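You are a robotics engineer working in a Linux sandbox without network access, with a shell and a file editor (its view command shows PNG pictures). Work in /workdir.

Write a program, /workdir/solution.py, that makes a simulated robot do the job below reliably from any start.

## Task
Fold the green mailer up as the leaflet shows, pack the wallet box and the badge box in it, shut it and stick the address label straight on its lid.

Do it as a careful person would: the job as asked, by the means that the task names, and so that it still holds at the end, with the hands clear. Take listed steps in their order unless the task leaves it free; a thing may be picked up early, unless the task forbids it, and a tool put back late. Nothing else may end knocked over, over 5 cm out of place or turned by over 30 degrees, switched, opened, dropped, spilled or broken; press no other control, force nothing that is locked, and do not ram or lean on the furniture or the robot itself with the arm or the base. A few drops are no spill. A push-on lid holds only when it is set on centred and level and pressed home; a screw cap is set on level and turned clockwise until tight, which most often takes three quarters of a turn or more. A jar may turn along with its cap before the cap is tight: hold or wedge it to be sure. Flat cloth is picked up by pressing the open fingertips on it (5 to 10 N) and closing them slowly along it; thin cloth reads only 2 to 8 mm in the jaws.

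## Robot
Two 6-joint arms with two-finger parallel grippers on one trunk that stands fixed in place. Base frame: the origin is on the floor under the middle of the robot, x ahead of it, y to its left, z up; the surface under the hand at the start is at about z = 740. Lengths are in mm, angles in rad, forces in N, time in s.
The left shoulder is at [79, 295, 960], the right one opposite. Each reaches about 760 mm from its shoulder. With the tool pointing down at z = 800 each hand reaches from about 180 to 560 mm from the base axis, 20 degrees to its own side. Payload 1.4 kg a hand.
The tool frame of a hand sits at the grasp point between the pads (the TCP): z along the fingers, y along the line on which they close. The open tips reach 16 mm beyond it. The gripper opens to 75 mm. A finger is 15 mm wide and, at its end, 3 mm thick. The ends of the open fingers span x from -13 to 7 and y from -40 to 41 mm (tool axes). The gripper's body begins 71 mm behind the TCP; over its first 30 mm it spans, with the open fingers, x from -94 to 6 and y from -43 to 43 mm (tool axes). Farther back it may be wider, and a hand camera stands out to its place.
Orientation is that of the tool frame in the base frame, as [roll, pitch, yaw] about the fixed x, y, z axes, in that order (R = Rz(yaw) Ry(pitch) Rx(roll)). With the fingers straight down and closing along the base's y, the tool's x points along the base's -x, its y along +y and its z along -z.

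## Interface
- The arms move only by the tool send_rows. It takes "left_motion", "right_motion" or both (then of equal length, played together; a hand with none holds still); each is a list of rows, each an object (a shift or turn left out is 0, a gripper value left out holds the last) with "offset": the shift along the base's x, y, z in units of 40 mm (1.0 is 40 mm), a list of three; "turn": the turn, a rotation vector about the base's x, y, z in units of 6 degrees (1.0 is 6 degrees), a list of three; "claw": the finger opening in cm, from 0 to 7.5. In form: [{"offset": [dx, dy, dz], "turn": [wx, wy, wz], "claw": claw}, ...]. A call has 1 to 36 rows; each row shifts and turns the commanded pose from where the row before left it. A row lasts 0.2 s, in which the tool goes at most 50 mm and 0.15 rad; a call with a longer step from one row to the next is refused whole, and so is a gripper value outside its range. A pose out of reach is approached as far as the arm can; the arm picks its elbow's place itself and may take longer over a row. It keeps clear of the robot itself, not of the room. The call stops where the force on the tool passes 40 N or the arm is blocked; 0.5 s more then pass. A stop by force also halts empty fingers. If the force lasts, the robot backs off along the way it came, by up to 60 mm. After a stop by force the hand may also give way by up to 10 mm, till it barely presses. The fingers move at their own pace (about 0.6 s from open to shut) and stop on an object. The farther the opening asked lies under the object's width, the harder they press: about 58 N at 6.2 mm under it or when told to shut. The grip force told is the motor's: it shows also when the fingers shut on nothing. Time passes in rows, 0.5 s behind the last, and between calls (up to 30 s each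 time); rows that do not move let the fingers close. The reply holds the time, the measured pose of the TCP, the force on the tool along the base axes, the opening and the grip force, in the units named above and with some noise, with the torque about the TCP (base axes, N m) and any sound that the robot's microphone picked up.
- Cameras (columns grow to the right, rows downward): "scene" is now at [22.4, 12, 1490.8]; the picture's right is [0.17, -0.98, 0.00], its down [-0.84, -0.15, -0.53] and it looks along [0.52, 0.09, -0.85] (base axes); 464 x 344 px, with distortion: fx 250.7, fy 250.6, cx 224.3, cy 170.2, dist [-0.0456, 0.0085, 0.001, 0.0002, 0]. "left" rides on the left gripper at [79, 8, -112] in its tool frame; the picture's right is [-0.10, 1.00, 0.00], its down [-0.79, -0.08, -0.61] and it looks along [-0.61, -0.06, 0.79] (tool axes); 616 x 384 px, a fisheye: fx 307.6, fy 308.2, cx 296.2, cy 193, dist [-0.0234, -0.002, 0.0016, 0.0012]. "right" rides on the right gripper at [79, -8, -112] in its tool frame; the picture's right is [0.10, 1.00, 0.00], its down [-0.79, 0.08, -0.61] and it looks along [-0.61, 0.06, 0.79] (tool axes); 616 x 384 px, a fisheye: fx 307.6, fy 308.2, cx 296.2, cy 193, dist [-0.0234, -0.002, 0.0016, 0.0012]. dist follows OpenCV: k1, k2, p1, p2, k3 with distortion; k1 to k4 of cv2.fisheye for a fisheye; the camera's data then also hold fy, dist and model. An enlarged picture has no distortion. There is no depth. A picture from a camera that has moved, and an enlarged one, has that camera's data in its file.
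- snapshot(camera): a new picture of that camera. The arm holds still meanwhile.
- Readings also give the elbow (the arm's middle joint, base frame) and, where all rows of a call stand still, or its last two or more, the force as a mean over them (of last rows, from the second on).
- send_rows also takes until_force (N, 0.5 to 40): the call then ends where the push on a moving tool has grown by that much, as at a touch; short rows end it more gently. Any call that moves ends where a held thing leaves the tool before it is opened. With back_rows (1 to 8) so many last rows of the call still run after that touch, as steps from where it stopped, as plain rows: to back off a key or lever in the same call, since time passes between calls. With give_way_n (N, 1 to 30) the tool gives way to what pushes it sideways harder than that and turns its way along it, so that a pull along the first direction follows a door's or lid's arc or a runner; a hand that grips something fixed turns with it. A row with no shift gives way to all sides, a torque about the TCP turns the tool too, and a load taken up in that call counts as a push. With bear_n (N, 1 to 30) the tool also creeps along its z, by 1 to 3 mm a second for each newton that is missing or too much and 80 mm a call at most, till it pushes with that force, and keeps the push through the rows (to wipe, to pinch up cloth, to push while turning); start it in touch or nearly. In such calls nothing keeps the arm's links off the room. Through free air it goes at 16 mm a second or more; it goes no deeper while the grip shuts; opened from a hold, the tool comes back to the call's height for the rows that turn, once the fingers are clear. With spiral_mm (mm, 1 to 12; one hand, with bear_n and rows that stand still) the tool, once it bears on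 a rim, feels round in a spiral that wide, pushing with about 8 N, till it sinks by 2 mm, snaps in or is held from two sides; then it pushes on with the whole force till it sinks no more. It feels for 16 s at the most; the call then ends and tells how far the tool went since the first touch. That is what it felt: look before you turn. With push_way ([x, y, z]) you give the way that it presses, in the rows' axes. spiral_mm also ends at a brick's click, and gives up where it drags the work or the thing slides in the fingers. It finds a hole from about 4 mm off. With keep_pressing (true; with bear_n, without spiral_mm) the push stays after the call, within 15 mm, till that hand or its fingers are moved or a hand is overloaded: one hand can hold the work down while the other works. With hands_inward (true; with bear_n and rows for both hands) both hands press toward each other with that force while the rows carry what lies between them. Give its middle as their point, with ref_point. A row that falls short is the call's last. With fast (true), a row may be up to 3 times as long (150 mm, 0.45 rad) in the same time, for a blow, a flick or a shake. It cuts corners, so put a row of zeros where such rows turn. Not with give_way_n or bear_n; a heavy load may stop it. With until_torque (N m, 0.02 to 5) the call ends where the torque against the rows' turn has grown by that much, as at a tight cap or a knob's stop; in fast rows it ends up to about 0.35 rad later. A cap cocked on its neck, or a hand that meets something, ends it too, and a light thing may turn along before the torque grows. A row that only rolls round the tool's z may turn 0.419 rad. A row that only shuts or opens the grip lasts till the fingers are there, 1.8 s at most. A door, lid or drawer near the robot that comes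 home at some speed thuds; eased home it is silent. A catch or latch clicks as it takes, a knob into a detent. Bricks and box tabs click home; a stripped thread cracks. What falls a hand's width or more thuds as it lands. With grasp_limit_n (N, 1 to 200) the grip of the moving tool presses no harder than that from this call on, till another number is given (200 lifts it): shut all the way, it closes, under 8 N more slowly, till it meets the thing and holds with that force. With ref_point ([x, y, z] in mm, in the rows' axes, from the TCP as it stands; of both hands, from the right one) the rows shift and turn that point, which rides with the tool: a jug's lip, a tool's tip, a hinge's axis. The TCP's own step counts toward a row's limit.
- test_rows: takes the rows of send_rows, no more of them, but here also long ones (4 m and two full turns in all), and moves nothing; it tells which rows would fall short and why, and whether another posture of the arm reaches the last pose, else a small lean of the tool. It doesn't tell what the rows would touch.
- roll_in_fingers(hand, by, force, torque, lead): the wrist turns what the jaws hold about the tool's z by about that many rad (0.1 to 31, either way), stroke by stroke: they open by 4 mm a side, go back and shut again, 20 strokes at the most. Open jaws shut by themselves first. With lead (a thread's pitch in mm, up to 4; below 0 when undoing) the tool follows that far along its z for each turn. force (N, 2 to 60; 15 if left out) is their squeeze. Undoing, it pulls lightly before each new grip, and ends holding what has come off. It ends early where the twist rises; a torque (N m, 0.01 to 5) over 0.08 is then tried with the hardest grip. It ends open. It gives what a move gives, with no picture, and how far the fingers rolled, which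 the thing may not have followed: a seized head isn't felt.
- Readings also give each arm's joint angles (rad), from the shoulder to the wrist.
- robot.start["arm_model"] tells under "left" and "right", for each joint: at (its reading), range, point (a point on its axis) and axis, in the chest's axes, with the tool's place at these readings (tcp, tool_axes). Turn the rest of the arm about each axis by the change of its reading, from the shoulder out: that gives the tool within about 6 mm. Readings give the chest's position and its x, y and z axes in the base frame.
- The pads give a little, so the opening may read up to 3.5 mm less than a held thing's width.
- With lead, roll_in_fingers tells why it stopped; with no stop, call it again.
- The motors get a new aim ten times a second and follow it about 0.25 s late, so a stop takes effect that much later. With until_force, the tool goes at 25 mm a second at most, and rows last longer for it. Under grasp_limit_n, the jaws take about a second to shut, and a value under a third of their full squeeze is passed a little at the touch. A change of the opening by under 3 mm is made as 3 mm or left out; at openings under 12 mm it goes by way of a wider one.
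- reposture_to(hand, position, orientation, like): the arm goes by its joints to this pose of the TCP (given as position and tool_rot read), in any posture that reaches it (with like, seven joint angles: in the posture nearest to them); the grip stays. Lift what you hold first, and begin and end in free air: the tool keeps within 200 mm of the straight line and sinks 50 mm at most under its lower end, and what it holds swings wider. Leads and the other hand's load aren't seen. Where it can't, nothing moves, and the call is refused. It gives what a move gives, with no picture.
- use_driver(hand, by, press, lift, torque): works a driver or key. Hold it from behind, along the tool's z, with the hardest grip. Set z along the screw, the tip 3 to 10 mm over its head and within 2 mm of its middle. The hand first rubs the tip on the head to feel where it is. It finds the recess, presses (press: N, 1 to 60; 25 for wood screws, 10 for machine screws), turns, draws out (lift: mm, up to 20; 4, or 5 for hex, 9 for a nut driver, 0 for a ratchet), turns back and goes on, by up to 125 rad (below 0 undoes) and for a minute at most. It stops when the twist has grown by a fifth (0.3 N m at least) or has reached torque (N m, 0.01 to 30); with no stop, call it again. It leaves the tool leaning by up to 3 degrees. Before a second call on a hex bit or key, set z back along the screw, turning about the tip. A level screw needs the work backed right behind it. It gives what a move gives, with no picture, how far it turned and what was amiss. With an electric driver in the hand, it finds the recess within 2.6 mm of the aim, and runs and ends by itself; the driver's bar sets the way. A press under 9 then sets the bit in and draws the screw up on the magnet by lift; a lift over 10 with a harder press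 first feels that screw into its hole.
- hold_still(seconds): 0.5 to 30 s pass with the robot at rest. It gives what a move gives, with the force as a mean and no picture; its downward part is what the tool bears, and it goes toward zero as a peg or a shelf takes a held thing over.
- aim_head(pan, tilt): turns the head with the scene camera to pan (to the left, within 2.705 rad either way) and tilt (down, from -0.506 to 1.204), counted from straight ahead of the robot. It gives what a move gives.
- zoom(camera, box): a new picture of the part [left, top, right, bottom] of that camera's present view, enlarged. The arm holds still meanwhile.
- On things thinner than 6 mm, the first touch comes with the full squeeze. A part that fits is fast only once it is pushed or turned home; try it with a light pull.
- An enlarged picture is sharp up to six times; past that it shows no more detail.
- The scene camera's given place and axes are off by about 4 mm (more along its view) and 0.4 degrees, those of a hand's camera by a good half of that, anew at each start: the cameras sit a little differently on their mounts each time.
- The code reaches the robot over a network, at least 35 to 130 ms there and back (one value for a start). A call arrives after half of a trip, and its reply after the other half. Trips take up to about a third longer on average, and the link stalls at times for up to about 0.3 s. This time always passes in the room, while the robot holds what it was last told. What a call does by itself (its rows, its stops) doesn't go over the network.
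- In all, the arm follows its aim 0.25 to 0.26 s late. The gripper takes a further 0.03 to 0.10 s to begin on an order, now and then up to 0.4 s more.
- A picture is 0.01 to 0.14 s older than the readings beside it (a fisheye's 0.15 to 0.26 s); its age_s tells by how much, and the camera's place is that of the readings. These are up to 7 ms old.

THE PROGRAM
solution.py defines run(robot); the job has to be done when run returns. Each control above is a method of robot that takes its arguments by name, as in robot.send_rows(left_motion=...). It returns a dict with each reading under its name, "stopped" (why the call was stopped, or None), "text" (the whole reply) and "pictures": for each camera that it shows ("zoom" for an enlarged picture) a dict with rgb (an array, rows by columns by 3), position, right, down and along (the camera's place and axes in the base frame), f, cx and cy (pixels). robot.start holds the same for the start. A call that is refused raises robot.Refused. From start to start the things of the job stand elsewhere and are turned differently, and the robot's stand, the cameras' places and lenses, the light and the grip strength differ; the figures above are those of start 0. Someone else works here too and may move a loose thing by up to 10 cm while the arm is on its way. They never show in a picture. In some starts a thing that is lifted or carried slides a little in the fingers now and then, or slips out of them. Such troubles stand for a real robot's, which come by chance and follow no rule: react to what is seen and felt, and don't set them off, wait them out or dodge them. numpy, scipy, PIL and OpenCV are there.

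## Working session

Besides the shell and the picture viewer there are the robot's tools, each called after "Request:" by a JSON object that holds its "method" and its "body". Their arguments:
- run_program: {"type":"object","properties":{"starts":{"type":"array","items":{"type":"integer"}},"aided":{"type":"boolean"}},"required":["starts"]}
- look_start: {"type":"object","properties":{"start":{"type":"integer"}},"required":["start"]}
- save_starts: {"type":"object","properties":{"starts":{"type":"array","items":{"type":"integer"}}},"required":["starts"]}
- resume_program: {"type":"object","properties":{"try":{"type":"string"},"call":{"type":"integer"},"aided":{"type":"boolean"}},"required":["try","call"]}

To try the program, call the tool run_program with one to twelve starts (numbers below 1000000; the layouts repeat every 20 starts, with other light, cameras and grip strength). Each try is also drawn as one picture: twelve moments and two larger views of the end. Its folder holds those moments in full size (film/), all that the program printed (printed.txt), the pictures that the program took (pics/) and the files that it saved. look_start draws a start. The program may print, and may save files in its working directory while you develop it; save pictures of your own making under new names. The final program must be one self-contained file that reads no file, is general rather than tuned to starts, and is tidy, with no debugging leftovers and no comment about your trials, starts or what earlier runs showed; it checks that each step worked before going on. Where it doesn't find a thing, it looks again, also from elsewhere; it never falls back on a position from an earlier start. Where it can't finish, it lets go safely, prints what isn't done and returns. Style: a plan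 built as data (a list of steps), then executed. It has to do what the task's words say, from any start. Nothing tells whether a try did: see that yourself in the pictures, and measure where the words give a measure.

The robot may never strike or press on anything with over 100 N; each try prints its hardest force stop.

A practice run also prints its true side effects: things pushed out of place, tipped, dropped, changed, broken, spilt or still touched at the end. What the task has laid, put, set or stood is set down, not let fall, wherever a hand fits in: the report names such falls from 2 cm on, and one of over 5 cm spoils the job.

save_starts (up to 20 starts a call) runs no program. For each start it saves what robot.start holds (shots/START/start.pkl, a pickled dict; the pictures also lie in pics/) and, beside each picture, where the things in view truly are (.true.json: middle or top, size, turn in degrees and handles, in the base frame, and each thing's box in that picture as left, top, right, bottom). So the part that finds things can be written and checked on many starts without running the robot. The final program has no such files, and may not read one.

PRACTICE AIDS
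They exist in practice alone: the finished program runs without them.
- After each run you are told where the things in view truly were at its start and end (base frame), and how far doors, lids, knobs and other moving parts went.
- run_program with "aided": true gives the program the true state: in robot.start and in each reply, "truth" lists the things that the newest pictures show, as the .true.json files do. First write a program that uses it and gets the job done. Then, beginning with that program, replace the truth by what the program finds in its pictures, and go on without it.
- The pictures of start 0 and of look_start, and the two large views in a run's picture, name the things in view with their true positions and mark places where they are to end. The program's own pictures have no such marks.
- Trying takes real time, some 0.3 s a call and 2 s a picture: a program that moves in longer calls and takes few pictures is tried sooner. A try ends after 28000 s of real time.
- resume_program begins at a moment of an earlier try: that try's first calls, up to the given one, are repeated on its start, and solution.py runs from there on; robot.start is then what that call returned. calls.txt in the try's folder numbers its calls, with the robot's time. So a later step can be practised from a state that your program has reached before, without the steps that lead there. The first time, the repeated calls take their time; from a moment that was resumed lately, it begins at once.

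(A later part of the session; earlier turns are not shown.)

```bash
cd /workdir && cat dev/e_fold.py
```

```text
# ---------------------------------------------------------------- folding

def need(score, what):
    if score < ENOUGH:
        raise Trouble(f"there is no room to {what}")


def reach_of(panel):
    """How far a panel reaches from its crease."""
    _, outline, at, out = PANELS[panel]
    return ((outline - at[:2]) @ out[:2]).max()


class Straddle:
    """The jaws set across a crease. Places are given outward from the crease and above the table."""

    def __init__(self, mailer, panel, station, lean, face):
        _, _, at, out = PANELS[panel]
        along = np.cross(out, UP)
        self.rot = mailer.place[:3, :3] @ turn(out, lean) @ pointing(face=face * along)
        self.foot, self.out = carry(mailer.place, at * (1, 1, 0) + station * np.abs(along)), mailer.way(out)
        self.inner, self.reach = -np.sign(self.rot[:, 1] @ self.out), reach_of(panel)

    def tool(self, outward, height, roll, width):
        """The pose with the inner fingertip at a place and the hand rolled inward by so many degrees."""
        rot = turn(np.cross(self.out, UP), roll) @ self.rot
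        place = self.foot + outward * self.out + (height + 5.5 * abs(rot[2, 0])) * UP
        return holding(rot, TIP + (0, self.inner * width / 2, 0), place)


def straddles(hands, side, panel, stations, path, shapes=None, touched=(*PANELS, "table")):
    """The ways to set the jaws across a crease, each with its ease, the best first."""
    ways = [Straddle(hands.mailer, panel, station, lean, face)
            for station in stations for lean in range(-50, 51, 10) for face in (1, -1)]
    tools, widths = np.array([[mark.tool for mark in path(way)] for way in ways]), [m.claw for m in path(ways[0])]
    scores = hands.rate(side, tools, widths, shapes, touched)
    merit = np.minimum(scores, 1.1) + [-0.6 * way.rot[2, 2] for way in ways]
    return [(merit[i], scores[i], side, ways[i]) for i in np.argsort(-merit)]


def best_straddle(hands, sides, panel, stations, path):
    _, score, side, way = max((straddles(hands, side, panel, stations, path)[0] for side in sides), key=lambda w: w[0])
    need(score, f"get under the {panel}")
    hands.draw_back(OTHER[side])
    return side, way


BEHIND = 9


def crease_path(way, roll=30):
    return [Mark(way.tool(-BEHIND, CARD + up, r, 70), 70) for up, r in ((30, 0), (0, -3), (0, roll / 2), (0, roll), (30, roll))]


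def crease(hands, side, way, roll=30):
    """Press behind the crease with one fingertip, feel for the panel's edge with the other and roll it up."""
    rig, arm = hands.rig, hands.arms[side]
    bear = -20 * UP - 3 * way.out

    def set_at(tilt, width, claw=None, rows=1, force=bear):
        return Mark(way.tool(-BEHIND, CARD, tilt, width), claw, force, rows)

    above = way.tool(-BEHIND, CARD + 8, 1, 75)
    hands.travel(side, raised(above, 20), claw=75)
    rig.move({side: [above]}, step=8)
    rig.settle(side, 2.5, 2)
    rig.move({side: [set_at(1, 75, rows=2, force=-3 * UP), set_at(1, 75, rows=4)]}, step=8)
    catches = 0
    for tilt in np.arange(0, -8, -1.5):
        width = min(arm.width + 5, 75) if catches else 75
        rig.move({side: [set_at(tilt + 1.5, width, width, 2), set_at(tilt, width, rows=2),
                         set_at(tilt, way.reach + 8, way.reach - 6, 8)]}, grasp_limit_n=6)
        catches = catches + 1 if arm.width > way.reach - 3 else 0
        if catches == 2:
            break
    else:
        raise Trouble("the fingertip doesn't find the edge of the card")
    width = arm.width
    rig.move({side: [set_at(tilt + 2, width, 0, 3), set_at(8, width, rows=6)]
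              + [set_at(r, width) for r in np.linspace(14, roll, 4)]}, step=8)
    rig.wait(7)
    rig.move({side: [Mark(arm.aim, 75, -12 * UP), set_at(roll, 75, rows=2, force=0 * UP)]
              + [way.tool(-BEHIND, CARD + 7, r, 75) for r in np.linspace(roll, 0, 4)]}, step=15)


def lift_edge(hands, panel, stations, roll=30):
    """Bend a flat panel up far enough for a finger to get under it."""
    side, way = best_straddle(hands, SIDES, panel, stations, lambda way: crease_path(way, roll))
    crease(hands, side, way, roll)
    hands.rig.move({side: [way.tool(-BEHIND, 45, 0, 75)]})
    hands.mailer = hands.mailer.folded({panel: 0.5 * roll})


def under(mailer, out, least):
    """The rule for a finger that goes in under an edge: thin side up, and leaning outward by at least so much."""
    out = mailer.way(out)

    def fit(rots):
        slope = np.degrees(np.arctan2(-rots[:, :, 2] @ out, -rots[:, 2, 2]))
        upper = np.cos(np.radians(slope))[:, None] * -out + np.sin(np.radians(slope))[:, None] * UP
        return np.minimum(1 + (slope - least) / 8, 1 + (0.25 - np.abs((rots[:, :, 0] * upper).sum(1))) / 0.2)

    return fit


def push(hands, side, stages, spots, what, seconds=9, back=1):
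    """One hand holds the base down while the other pushes through the stages, waits, and goes part of the way back."""
    holder, shapes = OTHER[side], [stage.mailer for stage in stages]
    tools, score = hands.lay_out(side, stages)
    hold, room = hands.find_hold(holder, spots, shapes, filling(hands.arms[side], tools))
    if room < 0.8:
        hold, room = hands.find_hold(holder, spots, shapes, np.array([[*stage.tip, 25] for stage in stages]))
        tools, score = hands.lay_out(side, stages, filling(hands.arms[holder], hold))
    need(min(score, room), what)
    if np.linalg.norm(hands.arms[holder].wanted) < 5 or np.linalg.norm(gap(hands.arms[holder].aim, hold)) > 0.01:
        if np.linalg.norm(hands.arms[holder].wanted) > 5:
            hands.let_go(holder)
        if ease(hands.arms[holder], raised(hold, 25)[None], 0, [], other=hands.filled(side))[0] < 1:
            hands.draw_back(side)
        hands.press(holder, hold)
    hands.travel(side, tools[0])
    hands.rig.move({side: [Mark(tool, force=stage.way) for tool, stage in zip(tools[1:-back], stages[1:])]}, step=9)
    hands.rig.wait(seconds)
    hands.rig.move({side: list(tools[-back:])}, step=15)
    hands.mailer = stages[-1].mailer


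def on_panel(mailer, angles, panel, x, y, off=0.0, **more):
    """The stage in which the fingertips push on a panel's outer face, or stand off from it."""
    shape = mailer.folded(angles)
    return Stage(shape.at(panel, x, y, -off), shape.way(UP, panel), shape, **more)


def lift_lid(hands, side):
    """A finger under a wing lifts the lid off the table, and the back wall with it."""
    m, way, wing = hands.mailer, WAY[side], side + " wing"
    more = {"touched": (wing, "lid"), "fit": under(m, (way, 0, 0), 50)}
    start = m.angles[wing]
    entry = [Stage(m.at("base", way * x, 156, z), UP * 0, m, **more) for x, z in ((140, 16), (122, 6), (102, 6))]
    lifted = [on_panel(m, {"back wall": a, "lid": 0.3 * a, wing: start + 0.5 * a}, wing, way * 101, 154, **more)
              for a in (6, 16, 28, 40, 52)]
    rest = {"back wall": 28, "lid": 7, wing: start + 10}
    leave = [on_panel(m, rest, wing, way * x, 154, 8, **more) for x in (101, 150)]
    push(hands, side, entry + lifted + leave, near_middle(-way), "lift the lid", back=2)


def near_middle(way):
    return [(way * x, y) for x, y in ((10, -10), (25, -20), (35, -30), (50, -35), (62, -40))]


def on_side_wall(way):
    return [(way * x, y) for x, y in ((118, -15), (130, -15), (130, 15), (138, -30))]


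def raise_back(hands, side):
    m, way, wing = hands.mailer, WAY[side], side + " wing"
    start = m.angles["back wall"]
    steps = [(start, 150, 138, 20), (start, 105, 138, 18), (start, 52, 136, 14), (start + 12, 50, 130, 5)]
    steps += [(a, 50, y, off) for a, y, off in ((60, 122, 2), (80, 112, 0), (100, 102, 0), (120, 98, 0), (143, 98, 0))
              if a > start + 22]
    steps += [(115, 50, 98, 4), (83, 70, 98, 14), (83, 150, 98, 14)]
    stages = [on_panel(m, {"back wall": a}, "back wall" if y < 111 else "lid", way * x, y, off, touched=(wing, "lid"))
              for a, x, y, off in steps]
    push(hands, side, stages, on_side_wall(-way), "raise the back wall", 10, back=3)


def raise_front(hands, side):
    m, way, wall = hands.mailer, WAY[side], "front wall"
    start, more = m.angles[wall], {"touched": (wall,)}
    if start < 35:
        more["fit"] = under(m, (0, -1, 0), 42)
        stages = [Stage(m.at("base", way * 35, y, z), UP * 0, m, **more) for y, z in ((-128, 14), (-114, 6), (-97, 5))]
    else:
        stages = [on_panel(m, {}, wall, way * 35, -97, off, **more) for off in (18, 4)]
    stages += [on_panel(m, {wall: a}, wall, way * 35, -97, touched=(wall,) * (a < 60))
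               for a in (25, 45, 70, 95, 120, 143) if a > start + 5]
    stages += [on_panel(m, {wall: a}, wall, way * 35, -97, off) for a, off in ((115, 4), (83, 16))]
    spots = [(-way * x, y) for x, y in ((20, 15), (35, 15), (50, 15), (65, 15), (65, 28))]
    push(hands, side, stages, spots, "raise the front wall", 10, back=2)


def fold_ear(hands, side, end):
    m, ear, way, sign = hands.mailer, f"{side} {end} ear", WAY[side], -1 if end == "front" else 1
    start = m.angles[ear]
    steps = [(start, 18), (start, 2)] + [(a, 0) for a in (30, 60, 90, 115, 140) if a > start + 10] + [(110, 4), (80, 18)]
    stages = [on_panel(m, {ear: a}, ear, way * 113, sign * 75, off) for a, off in steps]
    spots = [(-way * x, y) for x in (25, 45, 5) for y in (0, -20, 20)]
    push(hands, side, stages, spots, f"fold the {ear}", back=2)


def wall_path(way):
    """Under a side wall, up with it, over its top, and down astride it: places from the outer wall's crease."""
    return [Mark(way.tool(x, z, -tilt, width), width, gradual=True) for x, z, tilt, width in WALL_PATH]


WALL_PATH = [(140, 14, 50, 0), (125, 6, 50, 0), (108, 7, 50, 0), (95, 20, 48, 0), (77, 35, 45, 0), (47, 40, 40, 0),
             (22, 45, 35, 0), (4, 48, 30, 0), (4, 72, 25, 35), (-13, 86, 15, 62), (-35, 80, 5, 72), (-43, 62, 0, 62),
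             (-35, 42, 0, 45), (-21, 28, 0, 26), (-8.5, 24, 0, 10), (-15, 24, 0, 24), (-15, 85, 0, 24)]


def close_side(hands, side):
    m, rig, holder = hands.mailer, hands.rig, OTHER[side]
    walls = [f"{side} {name}" for name in ("outer wall", "wall top", "inner wall")]
    shut = m.folded(dict.fromkeys(walls, 90))
    touched = (*walls, f"{side} front ear", f"{side} back ear", "table")
    spots = [(-WAY[side] * x, y) for x in (25, 10, 40, 55) for y in (0, -20, 20)]
    shapes, options = [m] * 7 + [shut] * (len(WALL_PATH) - 7), []
    for _, score, _, way in straddles(hands, side, walls[0], (0, -10, 10), wall_path, shapes, touched)[:6]:
        filled = np.vstack([filling(hands.arms[side], mark.tool, mark.claw) for mark in wall_path(way)[6:]])
        hold, room = hands.find_hold(holder, spots, [m], filled)
        options.append((min(score, room, 0.9), -len(options), way, hold))
        if options[-1][0] >= 0.9:
            break
    score, _, way, hold = max(options, key=lambda option: option[:2])
    need(score, f"close the {side} side")
    marks = wall_path(way)
    hands.draw_back(side)
    hands.press(holder, hold)
    hands.travel(side, marks[0].tool)
    rig.move({side: marks[1:8]}, step=9, grasp_limit_n=25)
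    rig.wait(3)
    rig.move({side: marks[8:-3] + [marks[-3]._replace(claw=0), Mark(marks[-3].tool, rows=5)]}, step=7)
    rig.wait(2)
    rig.move({side: marks[-2:]}, step=12)
    hands.let_go(holder)
    hands.mailer = shut


def drag(hands, goal):
    """Slide the mailer toward a pose with a fingertip of each hand on it."""
    start, rig = hands.mailer, hands.rig
    d = gap(start.place, goal)
    shapes = [start.moved(nudged(start.place, d * t)) for t in np.linspace(0, 1, 4)]
    rots, paths = ROTATIONS[ROTATIONS[:, 2, 2] < -0.7], {}
    for side in SIDES:
        options = np.concatenate([np.stack([hand_on(rots, shape.at("base", WAY[side] * x, y, CARD))
                                            for shape in shapes], 1) for x in (115, 60) for y in (-25, 25)])
        other = filling(hands.arms["left"], paths["left"]) if paths else None
        scores = hands.rate(side, options, 0, shapes, other=other)
        best = (np.minimum(scores, 1) - options[:, 0, 2, 2] - np.linspace(0, 0.2, len(scores))).argmax()
        need(scores[best], "slide the mailer")
        paths[side] = options[best]
    for side in SIDES:
        hands.press(side, paths[side][0], 8)
    pulls = {side: 3.5 * unit(path[-1, :3, 3] - path[0, :3, 3] + 1e-6) - 8 * UP for side, path in paths.items()}
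    rig.move({side: [Mark(tool, force=pulls[side], rows=2) for tool in path] for side, path in paths.items()}, step=8)
    hands.mailer = shapes[-1]
    for side in SIDES:
        hands.let_go(side)
```

```bash
cd /workdir && cat dev/d_hands.py
```

```text
# ---------------------------------------------------------------- the hands at work

ROTATIONS = all_rotations()
OTHER = {"left": "right", "right": "left"}
ENOUGH = 0.05


class Stage(NamedTuple):
    """A moment of a push: where the fingertips are, the way they push, and the mailer's shape then."""
    tip: np.ndarray
    way: np.ndarray
    mailer: Mailer
    touched: tuple = ()
    fit: object = None


class Hands:
    """Finds poses and ways for the hands that keep clear of what is on the table."""

    def __init__(self, rig, mailer):
        self.rig, self.arms, self.mailer, self.things = rig, rig.arms, mailer, {}

    def solids(self, mailer=None):
        return (mailer or self.mailer).solids() + list(self.things.values())

    def filled(self, side):
        arm = self.arms[side]
        return filling(arm, arm.aim, arm.width)

    def home(self, side):
        return hand((290, 410 * self.arms[side].sign, 960))

    def travel(self, side, goal, claw=0.0):
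        """Through free air to a pose, by way of poses above the start and the goal if need be."""
        arm = self.arms[side]
        stops = [arm.aim, goal, self.home(side)]
        for end in (arm.aim, goal):
            stops += [raised(end, h) for h in (40, 90, 160)] + [end @ pose((0, 0, -d)) for d in (40, 90)]
            stops += [pose(d) @ end for d in ((0, 80 * arm.sign, 30), (-60, 0, 50), (0, 130 * arm.sign, 120))]
        stops += [hand((x, y * arm.sign, z), (lean, -lean * arm.sign, -1), (-1, arm.sign, 0))
                  for x, y, z, lean in ((300, 220, 920, 0.2), (330, 120, 1000, 0.6), (430, 280, 920, 0.5))]
        q, room = arm.solve(np.array(stops))
        q = q[(room > 0.08) | (np.arange(len(q)) < 2)]
        first, second = np.triu_indices(len(q), 1)
        tools = arm.forward(np.linspace(q[first], q[second], 12, axis=1))[0]
        scores = np.minimum(*[ease(arm, tools, width, self.solids(), other=self.filled(OTHER[side]))
                              for width in (claw, arm.width)])
        lengths = np.linalg.norm(np.diff(carry(tools, TIP), axis=1), axis=-1).sum(1)
        lengths += 60 * np.abs(q[first] - q[second]).max(1)
        costs = np.zeros((len(q), len(q)))
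        costs[first, second] = 40 + lengths * (1 + 30 * np.exp(-4 * scores.clip(-2)).mean(1))
        before, route = dijkstra(costs, directed=False, indices=1, return_predecessors=True)[1], [0]
        while route[-1] != 1:
            route.append(before[route[-1]])
        marks = []
        for a, b in zip(q[route], q[route[1:]]):
            count = int(np.abs(b - a).max() / 0.085) + 2
            marks += [Mark(tool) for tool in arm.forward(np.linspace(a, b, count)[1:])[0]]
        marks[len(marks) // 3] = marks[len(marks) // 3]._replace(claw=claw)
        arm.load = np.zeros(6)
        self.rig.move({side: marks + [Mark(goal)]}, step=45)
        arm.learn_friction()

    def draw_back(self, *sides):
        for side in sides or SIDES:
            if np.linalg.norm(gap(self.arms[side].aim, self.home(side))[:3]) > 30:
                self.travel(side, self.home(side))

    def rate(self, side, paths, widths, shapes=None, touched=(), other=None):
        """The least ease along each of several paths (paths by moments)."""
        scores = np.minimum(self.arms[side].solve(paths)[1].min(1) / 0.2, AMPLE)
        for i, width in enumerate(np.broadcast_to(widths, paths.shape[1])):
            left = scores > -0.3
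            scores[left] = np.minimum(scores[left], ease(
                self.arms[side], paths[left, i], width, self.solids(shapes and shapes[i]), touched, True, other))
        return scores

    def lay_out(self, side, stages, other=None):
        """Poses in which the shut fingertips go through the stages, and the least ease among them."""
        tools, scores = [], []
        for stage in stages:
            reach = np.abs(stage.way @ ROTATIONS[:, :, :2]) @ (5.5, 2.5)
            tools.append(holding(ROTATIONS, TIP, stage.tip - reach[:, None] * stage.way))
            fits = np.minimum(stage.fit(ROTATIONS), AMPLE) if stage.fit else np.full(len(ROTATIONS), AMPLE)
            fits[fits > -0.5] = np.minimum(fits[fits > -0.5], ease(
                self.arms[side], tools[-1][fits > -0.5], 0, self.solids(stage.mailer), stage.touched, True, other))
            scores.append(fits)
        chain, least = thread(np.array(scores), ROTATIONS)
        return np.array(tools)[np.arange(len(chain)), chain], least

    def find_hold(self, side, spots, shapes, other):
        """The best pose in which to press on one of some spots of the base, and its ease."""
        rots = ROTATIONS[ROTATIONS[:, 2, 2] < -0.45]
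        tools = np.concatenate([hand_on(rots, self.mailer.at("base", x, y, CARD)) for x, y in spots])
        scores = np.minimum(ease(self.arms[side], raised(tools, 25), 0, self.solids(), tips=True),
                            ease(self.arms[side], tools, 0, [], tips=True, other=other))
        for shape in shapes:
            left = scores > -0.3
            scores[left] = np.minimum(scores[left], ease(self.arms[side], tools[left], 0, self.solids(shape),
                                                         ("base",), True))
        best = (np.minimum(scores, 1) - 0.2 * tools[:, 2, 2] - 0.04 * np.repeat(np.arange(len(spots)), len(rots))).argmax()
        return tools[best], scores[best]

    def press(self, side, tool, force=20.0):
        """Set the shut fingertips down and bear on them."""
        self.travel(side, raised(tool, 25))
        self.rig.move({side: [raised(tool, 6), Mark(tool, force=-2 * UP, rows=2),
                              Mark(tool, force=-force * UP, rows=4)]}, step=8)

    def let_go(self, side, height=25):
        arm = self.arms[side]
        self.rig.move({side: [Mark(arm.tool(), rows=2), raised(arm.tool(), height)]}, step=12)


def hand_on(rots, place):
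    """Poses in which the shut fingertips rest on a level surface at a place."""
    return holding(rots, TIP, place + (np.abs(rots[..., 2, :2]) @ (5.5, 2.5))[..., None] * UP)
```

```bash
cd /workdir && cat dev/a_core.py
```

```text
from typing import NamedTuple

import numpy as np
import cv2
from scipy.sparse.csgraph import dijkstra
from scipy.spatial.distance import cdist
from scipy.spatial.transform import Rotation

SIDES = ("left", "right")
TABLE = 740.0
UP = np.array([0.0, 0.0, 1.0])
TIP = np.array([1.5, 0.0, 16.0])


class Trouble(Exception):
    """A step could not be done or did not work."""


# ---------------------------------------------------------------- poses

def unit(v):
    v = np.asarray(v, float)
    return v / np.linalg.norm(v, axis=-1, keepdims=True)


def spin(axis, angle):
    """Rotation matrices about a unit axis (rad)."""
    x, y, z = axis
    k, angle = np.array([[0, -z, y], [z, 0, -x], [-y, x, 0]]), np.asarray(angle)[..., None, None]
    return np.eye(3) + np.sin(angle) * k + (1 - np.cos(angle)) * (k @ k)


def turn(axis, degrees):
    return spin(unit(axis), np.radians(degrees))


def from_vector(v):
    size = np.linalg.norm(v)
    return spin(np.asarray(v) / size, size) if size > 1e-12 else np.eye(3)


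def to_vector(rot):
    return cv2.Rodrigues(np.ascontiguousarray(rot))[0].ravel() if np.trace(rot) < 2.9 else \
        np.array([rot[2, 1] - rot[1, 2], rot[0, 2] - rot[2, 0], rot[1, 0] - rot[0, 1]]) \
        * (0.5 + (3 - np.trace(rot)) / 12)


def pose(place=(0, 0, 0), rot=np.eye(3)):
    t = np.zeros(np.broadcast_shapes(np.shape(place)[:-1], np.shape(rot)[:-2]) + (4, 4))
    t[..., :3, :3], t[..., :3, 3], t[..., 3, 3] = rot, place, 1
    return t


def holding(rot, own, place):
    """The poses with these rotations that put a point of their own at a place."""
    return pose(place - (rot @ np.asarray(own, float)[..., None])[..., 0], rot)


def about(point, axis, degrees):
    """The motion that turns about a line."""
    return holding(turn(axis, degrees), point, point)


def flat(x, y, yaw, z=TABLE):
    return pose((x, y, z), turn(UP, yaw))


def yaw_of(t):
    return np.degrees(np.arctan2(t[1, 0], t[0, 0]))


def wrap(degrees, period=360.0):
    return (degrees + period / 2) % period - period / 2


def inv(t):
    return holding(np.swapaxes(t[..., :3, :3], -1, -2), t[..., :3, 3], 0)


def carry(t, points):
    points = np.asarray(points, float)
    shift = t[..., :3, 3] if points.ndim == 1 or t.ndim == 2 else t[..., None, :3, 3]
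    return points @ np.swapaxes(t[..., :3, :3], -1, -2) + shift


def gap(a, b):
    """Shift and turn that take pose a to pose b."""
    return np.r_[b[:3, 3] - a[:3, 3], to_vector(b[:3, :3] @ a[:3, :3].T)]


def nudged(t, d):
    return pose(t[:3, 3] + d[:3], from_vector(d[3:]) @ t[:3, :3])


def pointing(along=-UP, face=(-1, 0, 0)):
    """Tool rotations from the way the fingers point and the way the camera side faces."""
    z = unit(along)
    x = unit(face - (face * z).sum(-1, keepdims=True) * z)
    return np.stack(np.broadcast_arrays(x, np.cross(z, x), z), -1)


def hand(tip, along=-UP, face=(-1, 0, 0)):
    return holding(pointing(along, face), TIP, tip)


def raised(t, height):
    return pose((0, 0, height)) @ t


# ---------------------------------------------------------------- one arm

class Arm:
    """Kinematics of one arm, with what is known of its joint errors and friction."""

    JOINTS = [0, 1, 3, 4, 5, 6]
    LINKS, CRANK, WRIST = (20.0, 264.0, 252.14, 74.1), np.radians(13.77), np.array([-44.0, 0.0, -166.3])
    STIFFNESS = np.array([80, 80, 80, 10, 10, 10]) * 1000.0
    PLAY = np.radians([0.23, 0.13, 0.14, 0.15, 0.16, 0.27])
    DROOP = np.radians([0, 0, 0, 0.28, 0.12, 0.08])
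    # The errors: joint offsets (6), the foot's shift and turn (6), the camera mount's (6), the amount of play.
    USUAL = np.r_[np.zeros(18), 1.0]
    SPREAD = np.r_[np.radians([0.8, 0.8, 0.8, 2.5, 1.5, 3]), 4, 4, 2.5, np.radians([0.45, 0.45, 0.01]),
                   [1.0] * 3, np.radians([0.15] * 3), 0.35]

    def __init__(self, start, side):
        model, chest = start["arm_model"][side], np.array(start["chest position"])
        self.side = side
        self.sign = 1 if side == "left" else -1
        self.zero = np.array(model["at"])[self.JOINTS]
        self.limits = np.array(model["range"])[self.JOINTS]
        self.points = np.array(model["point"])[self.JOINTS] + chest
        self.axes = np.array([unit(a) for a in np.array(model["axis"])[self.JOINTS]])
        self.home = pose(model["tcp"] + chest, Rotation.from_matrix(np.transpose(model["tool_axes"])).as_matrix())
        joints = self.chain(np.zeros(6))[1]
        self.shoulder = np.r_[joints[0, :2], joints[1, 2]]
        self.errors = self.USUAL.copy()
        self.lag = np.radians([[0.35, 0.85, 0.75, 0.8, 0.65, 0.4]] * 2)
        self.way = np.zeros(6)
        self.command = None
        self.read(start)
        self.restart()
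        self.mount = inv(self.reading) @ View(start["pictures"][side]).pose

    def read(self, reply):
        rot = Rotation.from_euler("xyz", reply[self.side + "_tool_rot"]).as_matrix()
        self.reading = pose(reply[self.side + "_position"], rot)
        self.q = self.solve(self.reading)[0]
        self.command = self.reading if self.command is None else self.command
        self.wound = self.solve(self.command)[0] - self.q
        self.slack = np.tanh(self.wound / (0.6 * self.lag.mean(0)))
        self.width = reply[self.side + "_width"]
        self.force = np.array(reply[self.side + "_contact_force"])

    def chain(self, q):
        """The tool's pose, and a point and the direction of each joint's axis."""
        rot, shift = np.eye(3), np.zeros(3)
        points, axes = np.empty((6, 3)), np.empty((6, 3))
        for i in range(6):
            points[i], axes[i] = rot @ self.points[i] + shift, rot @ self.axes[i]
            rot = rot @ spin(self.axes[i], q[i] - self.zero[i])
            shift = points[i] - rot @ self.points[i]
        return pose(shift, rot) @ self.home, points, axes

    def solve(self, target):
        """Joint angles for tool poses, and how far (rad) they stay from their ends."""
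        x, z = target[..., :3, 0], target[..., :3, 2]
        wrist = carry(target, self.WRIST) - self.shoulder
        heading = np.arctan2(wrist[..., 1], wrist[..., 0])
        out = np.stack([np.cos(heading), np.sin(heading), 0 * heading], -1)
        pitch = np.arctan2((z * out).sum(-1), z[..., 2]) % (2 * np.pi)
        swing = np.arccos(np.clip(self.sign * (z * np.cross(out, UP)).sum(-1), -1, 1))
        under = np.cos(pitch)[..., None] * out - np.sin(pitch)[..., None] * UP
        roll = np.arctan2(self.sign * (x * np.cross(under, z)).sum(-1), (x * under).sum(-1))
        offset, upper, fore, last = self.LINKS
        r = np.hypot(wrist[..., 0], wrist[..., 1]) - offset - last * np.sin(pitch)
        h = wrist[..., 2] - last * np.cos(pitch)
        bend = np.arccos(np.clip((r * r + h * h - upper**2 - fore**2) / (2 * upper * fore), -1, 1))
        lean = np.arctan2(r, h) - np.arctan2(fore * np.sin(bend), upper + fore * np.cos(bend))
        q = np.stack([-self.sign * heading, lean, bend + self.CRANK, pitch - lean - bend - self.CRANK, swing, roll], -1)
        return q, np.minimum(np.minimum(q - self.limits[:, 0], self.limits[:, 1] - q).min(-1), bend - 0.3)

    def forward(self, q):
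        """Tool poses for joint angles, and the places of shoulder, elbow, knuckle, wrist and wrist motor."""
        out = np.stack([np.cos(q[..., 0]), -self.sign * np.sin(q[..., 0]), 0 * q[..., 0]], -1)

        def link(pitch):
            return np.sin(pitch)[..., None] * out + np.cos(pitch)[..., None] * UP

        pitch, swing, roll = q[..., 1:4].sum(-1), q[..., 4:5], self.sign * q[..., 5:6]
        under = link(pitch + np.pi / 2)
        steps = [out, link(q[..., 1]), link(q[..., 1] + q[..., 2] - self.CRANK), link(pitch), under]
        joints = self.shoulder + np.cumsum(np.stack(steps, -2) * np.r_[self.LINKS, -55][:, None], -2)
        z = np.sin(swing) * link(pitch) + self.sign * np.cos(swing) * np.cross(out, UP)
        rot = pointing(z, np.cos(roll) * under + np.sin(roll) * np.cross(under, z))
        return holding(rot, self.WRIST, joints[..., 3, :]), joints

    def weight(self, q):
        """Rough gravity torque on each joint (N m)."""
        tool, points, axes = self.chain(q)
        masses = np.array([1.3, 1.0, 0.45, 0.4, 0.7])[:, None]
        middles = np.vstack([(points[1:4] + points[2:5]) / 2, points[5], carry(tool, (-35, 0, -95))])
        levers = [((middles[max(j - 1, 0):] - points[j]) * masses[max(j - 1, 0):]).sum(0) for j in range(6)]
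        return (axes * np.cross(levers, (0, 0, -0.00981))).sum(1)

    def true_joints(self, q, slack, errors):
        return q + errors[:6] + self.DROOP * np.tanh(self.weight(q) / 0.1) - errors[18] * self.PLAY * slack

    def foot(self, errors):
        """The motion from where the arm is said to be mounted to where it is."""
        return nudged(pose(self.points[0]), errors[6:12]) @ pose(-self.points[0])

    def true_tool(self, q, slack, errors):
        return self.foot(errors) @ self.chain(self.true_joints(q, slack, errors))[0]

    def tool(self):
        """Where the tool truly is."""
        return self.true_tool(self.q, self.slack, self.errors)

    def tip(self):
        return carry(self.tool(), TIP)

    def lens(self, errors=None):
        """The camera's pose in the tool frame."""
        return nudged(self.mount, (self.errors if errors is None else errors)[12:18])

    def miss(self):
        """From where the fingertips are to where they are wanted."""
        return carry(self.aim, TIP) - self.tip()

    def push(self):
        """The force that the fingertips exert, from how far the joints are wound up."""
        wound = self.wound - np.clip(self.wound, -self.lag[0], self.lag[1]) * 0.9
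        tool, points, axes = self.chain(self.q)
        levers = np.cross(axes, carry(tool, TIP) - points)
        return np.linalg.lstsq(levers / self.STIFFNESS[:, None], wound, rcond=None)[0]

    def row(self, target, force):
        """The row that takes the tool to a true pose, allowing for friction, play and a wanted push."""
        q, room = self.solve(inv(self.foot(self.errors)) @ target)
        if room < -0.25:
            raise Trouble(f"the {self.side} hand can't reach {np.round(target[:3, 3])}")
        self.way = np.clip(self.way + (q - self.aim_q) / np.radians(0.15), -1, 1)
        self.aim, self.aim_q = target, q
        wind = self.way * np.where(self.way > 0, self.lag[1], self.lag[0]) + self.load
        tool, points, axes = self.chain(q)
        wind += np.cross(axes, carry(tool, TIP) - points) @ force / self.STIFFNESS
        motors = 2 * q - self.true_joints(q, np.tanh(wind / (0.6 * self.lag.mean(0))), self.errors) + wind
        motors = np.clip(motors, self.limits[:, 0] + 0.02, self.limits[:, 1] - 0.02)
        step = gap(self.command, self.chain(motors)[0])
        step /= max(1, np.linalg.norm(step[:3]) / 49, np.linalg.norm(step[3:]) / 0.148)
        self.command = nudged(self.command, step)
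        return {"offset": (step[:3] / 40).tolist(), "turn": (np.degrees(step[3:]) / 6).tolist()}

    def learn_friction(self):
        """After a move through free air: note how far each joint trails."""
        trail = self.wound - self.load
        for j in np.flatnonzero(np.abs(self.way) == 1):
            k = int(self.way[j] > 0)
            self.lag[k, j] += 0.3 * (np.clip(trail[j] * self.way[j], 0, 0.03) - self.lag[k, j])

    def restart(self):
        """Plan on from where the tool is."""
        self.aim_q = self.true_joints(self.q, self.slack, self.errors)
        self.aim = self.tool()
        self.load, self.wanted, self.claw = np.zeros(6), np.zeros(3), self.width


# ---------------------------------------------------------------- pictures

class View:
    """A picture with its camera."""

    def __init__(self, picture):
        self.rgb = np.asarray(picture["rgb"])
        axes = np.column_stack([picture["right"], picture["down"], picture["along"]])
        self.pose = pose(picture["position"], Rotation.from_matrix(axes).as_matrix())
        self.focal = np.array([picture["f"], picture.get("fy", picture["f"])], float)
        self.centre = np.array([picture["cx"], picture["cy"]], float)
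        self.model, self.dist = picture.get("model"), picture.get("dist")
        self.hidden = np.zeros(self.rgb.shape[:2], np.uint8)

    def project(self, points, camera=None):
        q = carry(inv(self.pose if camera is None else camera), points)
        d = self.dist
        if self.model == "fisheye":
            r = np.hypot(q[..., 0], q[..., 1]) + 1e-9
            t = np.minimum(np.arctan2(r, q[..., 2]), 1.6)
            xy = q[..., :2] * (t * (1 + d[0] * t**2 + d[1] * t**4 + d[2] * t**6 + d[3] * t**8) / r)[..., None]
        else:
            xy = q[..., :2] / np.maximum(q[..., 2:], 1.0)
            if self.model == "radial":
                x, y = xy[..., 0], xy[..., 1]
                r2 = x * x + y * y
                k = 1 + d[0] * r2 + d[1] * r2**2 + d[4] * r2**3
                xy = np.stack([x * k + 2 * d[2] * x * y + d[3] * (r2 + 2 * x * x),
                               y * k + d[2] * (r2 + 2 * y * y) + 2 * d[3] * x * y], -1)
        return xy * self.focal + self.centre

    def colours(self, blur=0.7):
        """The picture as floats, with what the hands hide blanked out."""
        image = cv2.GaussianBlur(self.rgb.astype(np.float32), (0, 0), blur)
        image[self.hidden > 0] = np.nan
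        return image

    def from_above(self, frame, xs, ys, z=0.0):
        """The picture laid out on a plane of a frame; rows follow ys and columns xs."""
        x, y = np.meshgrid(xs, ys)
        return sample(self.colours(), self.project(carry(frame, np.stack([x, y, 0 * x + z], -1))))


def sample(image, at):
    at = np.clip(at, -9, 9999).astype(np.float32)
    return cv2.remap(image, at[..., 0], at[..., 1], cv2.INTER_LINEAR,
                     borderMode=cv2.BORDER_CONSTANT, borderValue=(np.nan,) * 4)


def greenness(image):
    return (image[..., 1] - image[..., 0]) / (image.sum(-1) + 30)


# ---------------------------------------------------------------- both arms

class Mark(NamedTuple):
    """A tool pose to go to, with the opening and the push wanted there and the least rows to take."""
    tool: np.ndarray
    claw: float = None
    force: tuple = (0, 0, 0)
    rows: int = 1
    gradual: bool = False


class Rig:
    """Moves the arms along true poses and takes pictures."""

    def __init__(self, robot):
        self.robot = robot
        self.arms = {side: Arm(robot.start, side) for side in SIDES}
        self.heard = ""
        self.scene_error = np.eye(4)

    def note(self, reply):
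        for arm in self.arms.values():
            if arm.side + "_position" in reply:
                arm.read(reply)
        self.heard += "".join(line for line in reply["text"].lower().splitlines() if "click" in line)
        return reply

    def move(self, paths, step=30.0, **options):
        """Take each named hand through its marks, at most step mm a row; the hands reach their marks together."""
        paths = {side: [mark if isinstance(mark, Mark) else Mark(mark) for mark in path]
                 for side, path in paths.items()}
        rows = {side: [] for side in paths}
        for marks in zip(*paths.values()):
            legs = [(self.arms[side], mark) for side, mark in zip(paths, marks)]
            shifts = [gap(arm.aim @ pose(TIP), mark.tool @ pose(TIP)) for arm, mark in legs]
            count = max(max(np.linalg.norm(d[:3]) / step, np.linalg.norm(d[3:]) / min(0.11, step / 150), mark.rows)
                        for d, (_, mark) in zip(shifts, legs))
            shares = np.linspace(0, 1, int(np.ceil(count)) + 1)[1:]
            for d, (arm, mark) in zip(shifts, legs):
                tip, force, claw = arm.aim @ pose(TIP), arm.wanted, arm.claw
                arm.wanted = np.array(mark.force, float)
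                for share in shares:
                    row = arm.row(nudged(tip, d * share) @ pose(-TIP), force + (arm.wanted - force) * share)
                    if mark.claw is not None:
                        arm.claw = claw + (mark.claw - claw) * (share if mark.gradual else 1)
                        row["claw"] = arm.claw / 10
                    rows[arm.side].append(row)
        for first in range(0, len(rows[next(iter(rows))]), 36):
            motions = {side + "_motion": rows[side][first:first + 36] for side in rows}
            reply = self.note(self.robot.send_rows(**motions, **options))
            if reply["stopped"] or "out of reach" in reply["text"]:
                for side in paths:
                    self.arms[side].command = self.arms[side].reading
                    self.arms[side].restart()
                raise Trouble("a move was cut short: " + str(reply["stopped"] or "out of reach"))

    def wait(self, seconds):
        self.note(self.robot.hold_still(seconds=seconds))

    def settle(self, side, within=1.2, tries=3):
        """In free air: bring the fingertips closer to their aim."""
        arm = self.arms[side]
        for _ in range(tries):
            if np.linalg.norm(arm.miss()) < within:
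                break
            short = arm.aim_q - arm.true_joints(arm.q, arm.slack, arm.errors)
            turn_back = (np.abs(short) > np.radians(0.12)) & (short * arm.way <= 0)
            arm.way[turn_back] = np.sign(short[turn_back]) * 0.8
            arm.load = np.where(turn_back, 0, arm.load + short * (short * arm.way > 0))
            self.move({side: [arm.aim]})

    def look(self, camera):
        view = View(self.note(self.robot.snapshot(camera=camera))["pictures"][camera])
        if camera == "scene":
            view.pose = self.scene_error @ view.pose
        else:
            view.pose = self.arms[camera].tool() @ self.arms[camera].lens()
        return view

    def zoom(self, camera, view, points, margin=6):
        """An enlarged picture of the part of a view that holds the points."""
        at, size = view.project(points), np.array(view.rgb.shape[1::-1], float)
        low, high = at.min(0) - margin, at.max(0) + margin
        half = size * np.clip(((high - low) / size).max(), 1 / 6, 1) / 2
        middle = np.clip((low + high) / 2, half, size - half)
        reply = self.robot.zoom(camera=camera, box=np.r_[middle - half, middle + half].tolist())
        close = View(reply["pictures"]["zoom"])
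        if camera == "scene":
            close.pose = self.scene_error @ close.pose
        else:
            arm = self.arms[camera]
            close.pose = arm.tool() @ arm.lens() @ inv(arm.reading @ arm.mount) @ close.pose
        return close
```

```bash
cd /workdir && cat dev/c_model.py dev/x_dev.py dev/e18.py
```

```text
# ---------------------------------------------------------------- the mailer in space

def mailer_panels():
    """Each panel's parent, outline on the flat blank, and a point on and the way across its crease."""
    def box(x0, x1, y0, y1):
        return [(x0, y0), (x1, y0), (x1, y1), (x0, y1)]

    panels = {
        "base": (None, box(-82, 82, -51.5, 51.5), (0, 0), (0, 1)),
        "front wall": ("base", box(-80, 80, -110.3, -51.5), (0, -51.5), (0, -1)),
        "back wall": ("base", box(-80, 80, 51.5, 110.5), (0, 51.5), (0, 1)),
        "lid": ("back wall", box(-72, 72, 111, 210.5), (0, 111), (0, 1)),
        "flap": ("lid", [(-67.5, 210.5), (67.5, 210.5), (67.5, 250), (55, 262), (-55, 262), (-67.5, 250)],
                 (0, 210.5), (0, 1))}
    ear = [(79.8, 54.5), (127.3, 55.5), (127.3, 92.7), (102.5, 107), (79.8, 108.4)]
    right_half = {
        "front ear": ("front wall", [(x, -y) for x, y in ear[::-1]], (79.8, -80)),
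        "back ear": ("back wall", ear, (79.8, 80)),
        "outer wall": ("base", box(83.1, 142.3, -52.7, 52.7), (83.1, 0)),
        "wall top": ("outer wall", box(142.3, 149.1, -50, 50), (142.3, 0)),
        "inner wall": ("wall top", [(149.1, -48.5), (206, -45.7), (206, 45.7), (149.1, 48.5)], (149.1, 0)),
        "wing": ("lid", [(71.5, 113), (86, 116), (100, 126), (121.7, 155), (121.7, 185.3), (71.5, 203)], (71.5, 160))}
    for side, way in (("left", -1), ("right", 1)):
        for name, (parent, outline, (x, y)) in right_half.items():
            panels[f"{side} {name}"] = (parent if parent in panels else f"{side} {parent}",
                                        [(way * a, b) for a, b in outline[::way]], (way * x, y), (way, 0))
    return {name: (parent, np.array(outline, float), np.array([*at, CARD / 2]), np.array([*out, 0.0]))
            for name, (parent, outline, at, out) in panels.items()}


PANELS = mailer_panels()
WAY = {"left": -1, "right": 1}


class Solid:
    """A convex outline with a thickness: from low to high along the z of its frame."""

    def __init__(self, name, frame, outline, low, high):
        self.name, self.frame, self.outline, self.low, self.high = name, frame, np.array(outline, float), low, high
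        edges = np.roll(self.outline, -1, 0) - self.outline
        normals = np.c_[unit(edges[:, ::-1] * (1, -1)), np.zeros(len(edges))]
        planes = np.vstack([normals, UP]) @ frame[:3, :3].T
        offsets = np.r_[(normals[:, :2] * self.outline).sum(1), (low + high) / 2] + planes @ frame[:3, 3]
        self.planes, self.offsets = planes.astype(np.float32), offsets.astype(np.float32)[:, None]

    def corners(self):
        return carry(self.frame, [(x, y, z) for z in (self.low, self.high) for x, y in self.outline])

    def distance(self, points):
        """How far points lie outside it (roughly, near its corners)."""
        d = self.planes @ np.reshape(points, (-1, 3)).T - self.offsets
        aside, over = d[:-1].max(0), np.abs(d[-1]) - (self.high - self.low) / 2
        outside = np.sqrt(np.maximum(aside, 0) ** 2 + np.maximum(over, 0) ** 2)
        return (outside + np.minimum(np.maximum(aside, over), 0)).reshape(np.shape(points)[:-1])


def block(name, frame, size, low=0.0):
    x, y = size[0] / 2, size[1] / 2
    return Solid(name, frame, [(-x, -y), (x, -y), (x, y), (-x, y)], low, size[2])


class Mailer:
    """Where the mailer lies and how far (degrees) each crease is folded."""

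    def __init__(self, place, angles=None):
        self.place, self.angles = place, {name: 0.0 for name in PANELS} | (angles or {})
        self.frames = {None: place}
        for name, (parent, _, at, out) in PANELS.items():
            self.frames[name] = self.frames[parent] @ about(at, np.cross(out, UP), self.angles[name])

    def folded(self, angles):
        return Mailer(self.place, self.angles | angles)

    def moved(self, place):
        return Mailer(place, self.angles)

    def at(self, panel, x, y, z=CARD / 2):
        """Where a point of the flat blank is now."""
        return carry(self.frames[panel], (x, y, z))

    def way(self, direction, panel="base"):
        return np.asarray(direction, float) @ self.frames[panel][:3, :3].T

    def solids(self):
        return [Solid(name, self.frames[name], outline, 0, CARD) for name, (_, outline, _, _) in PANELS.items()]


# ---------------------------------------------------------------- keeping clear

def hand_balls():
    """Balls (x, y, z, radius) in the tool frame that fill one shut finger, and those that fill the rest of a hand."""
    finger = []
    for z in (15, 8, 0, -9, -20, -32, -45):
        radius = np.interp(z, (-45, -5, 16), (11, 3, 1.25))
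        low, high = np.interp(z, (-45, -20, 16), (-70, -38, -4)) + 1.4 * radius, 7 - radius
        finger += [(x, radius, z, radius) for x in np.linspace(low, high, int((high - low) / 14) + 2)]
    body = [(x, y, -72, 17) for x in (-9, -44, -78) for y in (-28, 0, 28)]
    body += [(-44, 0, -105, 31), (-44, 0, -135, 31), (-44, 0, -166, 36), (8, 0, -122, 10), (32, 0, -122, 10),
             (56, 0, -122, 10), (84, 0, -121, 22)]
    return np.array(finger), np.array(body, float)


FINGER, BODY = hand_balls()
FINGERS = 2 * len(FINGER)
ARM_RADII = np.array([35, 40, 36, 36, 38, 48, 42, 42])
RADII = np.r_[FINGER[:, 3], FINGER[:, 3], BODY[:, 3], ARM_RADII]
# The gap wanted around each ball: small near the fingertips, which are meant to touch things.
WANTED = np.r_[np.tile(0.2 * np.linalg.norm(FINGER[:, :3] - TIP, axis=1), 2).clip(0, 10),
               [12] * len(BODY), [15] * len(ARM_RADII)]
TOP = block("table", pose(), (4000, 4000, TABLE))
ROBOT = [block("robot", pose((0, 0, 0)), (312, 860, 905), low=850)] + \
        [block("robot", pose((60, y, 0)), (90, 90, 1000), low=880) for y in (-300, 300)]
COARSE = np.r_[0:FINGERS:3, FINGERS:len(RADII)]
AMPLE = 1.5


def balls(arm, tools, width):
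    """The middles of the balls that fill an arm, for tool poses and an opening."""
    own = np.vstack([(FINGER[:, :3] + (0, width / 2, 0)) * (1, way, 1) for way in (1, -1)] + [BODY[:, :3]])
    root, elbow, knuckle, _, motor = np.moveaxis(arm.forward(arm.solve(tools)[0])[1], -2, 0)
    links = [motor] + [knuckle + (elbow - knuckle) * t for t in np.linspace(0, 1, 5)]
    links += [elbow + (root - elbow) * t for t in (0.3, 0.6)]
    return np.concatenate([carry(tools, own), np.stack(links, -2)], -2)


def filling(arm, tools, width=0.0):
    """Balls (x, y, z, radius) that fill an arm in all of some poses."""
    points = balls(arm, tools, width)[..., COARSE, :].reshape(-1, 3)
    return np.c_[points, np.resize(RADII[COARSE], len(points))]


def ease(arm, tools, width, solids, touched=(), tips=False, other=None):
    """How easily an arm takes tool poses: 1 where joints and gaps have the room wanted, below 0 where they lack it.

    The fingers may meet the solids named in touched, and with tips their ends may meet anything.
    other is the other arm's filling."""
    shape, tools = tools.shape[:-2], tools.reshape(-1, 4, 4)
    score = np.minimum(arm.solve(tools)[1] / 0.2, AMPLE)
    left = np.flatnonzero(score > -0.5)
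    points = np.swapaxes(balls(arm, tools[left], width), 0, 1).astype(np.float32)
    wanted = WANTED if tips else np.maximum(WANTED, 10)
    for solid in [TOP, *ROBOT, *solids]:
        counted = wanted > 1.5
        counted[:FINGERS] &= solid.name not in touched
        counted[-2:] &= solid.name != "robot"
        gaps = solid.distance(points[counted]) - RADII[counted, None]
        found = (gaps / (20 if solid.name == "robot" else wanted[counted, None])).min(0)
        score[left] = np.minimum(score[left], found)
        if tips and (found < -0.5).any():
            left, points = left[found > -0.5], points[:, found > -0.5]
    if other is not None and len(left):
        mine = points[COARSE]
        near = other[cdist(other[:, :3], mine[:, ::20].reshape(-1, 3)).min(1) < 150]
        if len(near):
            apart = (cdist(near[:, :3], mine.reshape(-1, 3)) - near[:, 3:]).min(0).reshape(mine.shape[:2])
            score[left] = np.minimum(score[left], ((apart - RADII[COARSE, None]).min(0) - 8) / 16)
    return score.reshape(shape)


def all_rotations(steepest=80):
    """Tool rotations, evenly spread, that lean from straight down by at most so many degrees."""
    rots = []
    for lean in range(0, steepest + 1, 10):
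        for heading in np.linspace(0, 360, max(1, round(30 * np.sin(np.radians(lean)))), endpoint=False):
            rots += list(turn(UP, heading) @ turn((0, 1, 0), lean) @ turn(UP, np.arange(0, 360, 20) - heading)
                         @ pointing())
    return np.array(rots)


def thread(scores, rots, step=25):
    """The best chain of rotations, one for each row of scores, with no turn over step degrees between two rows."""
    usable = np.flatnonzero(scores.max(0) > min(0, scores.max(1).min() - 0.1))
    scores, flat_rots = scores[:, usable], rots[usable].reshape(-1, 9).astype(np.float32)
    turns = np.degrees(np.arccos(np.clip((flat_rots @ flat_rots.T - 1) / 2, -1, 1)))
    turns = np.where(turns > step, 1e4, turns * 0.004)
    costs, trail = np.exp(-3 * scores.clip(-2)), []
    total = costs[0]
    for cost in costs[1:]:
        options = total[:, None] + turns
        trail.append(options.argmin(0))
        total = options.min(0) + cost
    chain = [total.argmin()]
    for back in trail[::-1]:
        chain.insert(0, back[chain[0]])
    return usable[chain], scores[np.arange(len(chain)), chain].min()

FINE=[False]
_move=Rig.move
def _logged(rig,paths,step=30.0,**o):
    fr=sys._getframe(1); tag=fr.f_code.co_name
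    n=len(next(iter(paths.values())))
    groups=[{s:p[i:i+1] for s,p in paths.items()} for i in range(n)] if FINE[0] and tag not in('travel','press','let_go') else [paths]
    for g in groups:
        try: _move(rig,g,step,**o)
        finally:
            for s in g:
                if tag not in('travel','let_go','press') or np.linalg.norm(rig.arms[s].miss())>9: brief(rig,s,tag)
Rig.move=_logged
_last=['']
def brief(rig,side,tag):
    a=rig.arms[side]; F=inv(HANDS[0].mailer.place) if HANDS else np.eye(4); R=F[:3,:3]; I=lambda v:','.join(str(int(round(x))) for x in v)
    now=set(re.sub(r'\.\d','',rig.robot.angles()).replace(', ',',').replace('] ',']').split()); d=' '.join(sorted(now-set(_last[0]))); _last[0]=now
    log(rig.robot.calls,tag[:5],side[0],I(carry(F,a.tip())),'m'+I(R@a.miss()),'f'+I(R@a.push()),f'w{a.width:.0f}',d)
import re
HANDS=[]
_need=need
def need(score,what):
    log('  need',what,round(float(score),2),'cpu',round(time.process_time(),1)); _need(score,what)
def true_mailer(h,pic=None):
    """Update the model from the truth."""
    v=h.rig.look('scene'); t=h.rig.robot.truth
    m=t['green mailer']; T=flat(m['centre'][0],m['centre'][1],m['yaw'])
    if not hasattr(h,'offset'): h.offset=h.mailer.place[:3,3]-T[:3,3]; h.dyaw=yaw_of(h.mailer.place)-m['yaw']
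    ang={n:t[n]['now'] for n in PANELS if n in t and 'now' in t[n]}
    if 'tuck flap' in t: ang['flap']=t['tuck flap']['now']
    for s in SIDES:
        if s+' lid wing' in t: ang[s+' wing']=t[s+' lid wing']['now']
    h.mailer=Mailer(flat(*(T[:2,3]+h.offset[:2]),m['yaw']+h.dyaw),h.mailer.angles|ang)
    log('TRUE',h.rig.robot.angles())
    if pic:
        z=h.rig.zoom('scene',v,np.vstack([s.corners() for s in h.mailer.solids()]),margin=10); z.mailer=(h.mailer.place,h.mailer.angles); keep(z,pic)
def store(h,name): save(name,rig=h.rig,hands=h)
def resume(robot,path):
    d=restore(robot,path); rig=d['rig']
    for s,a in rig.arms.items():
        if not hasattr(a,'wanted'):
            j=a.chain(np.zeros(6))[1]; a.shoulder=np.r_[j[0,:2],j[1,2]]; a.wanted=np.zeros(3); a.claw=a.width
    h=d.get('hands') or Hands(rig,Mailer(d['blank'])); HANDS[:]=[h]
    h.things={n:Solid(s.name,s.frame,s.outline,s.low,s.high) for n,s in h.things.items()}; h.mailer=Mailer(h.mailer.place,h.mailer.angles)
    return h
def true_things(h):
    t=h.rig.robot.truth
    for n in ('wallet box','badge box','label feeder'):
        if n in t: x=t[n]; h.things[n]=block(n,flat(*x['centre'][:2],x['yaw']),x['size'])
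def step(h,name,f,*a,fine=False,pic=False,**k):
    FINE[0]=fine; log('==',name)
    try: f(h,*a,**k)
    except Trouble as e: log('TROUBLE',e)
    FINE[0]=False
    for s in SIDES:
        if h.arms[s].tip()[2]<TABLE+15: h.let_go(s)
    h.draw_back(); true_mailer(h,name if pic else None); store(h,name)
def run(robot):
    h=resume(robot,'023_start14/placed')
    step(h,'wing',lift_edge,'left wing',(-2,5),40)
    step(h,'lid',lift_lid,'left',fine=True,pic=True)
    step(h,'back',raise_back,'left',fine=True,pic=True)
    step(h,'drag',drag,flat(440,25,-90))
    for i in range(3):
        if h.mailer.angles['front wall']<15: step(h,f'f{i}',lift_edge,'front wall',(-30,30,-45,45,-60,60),28)
    step(h,'front',raise_front,'left',fine=True,pic=True)
```

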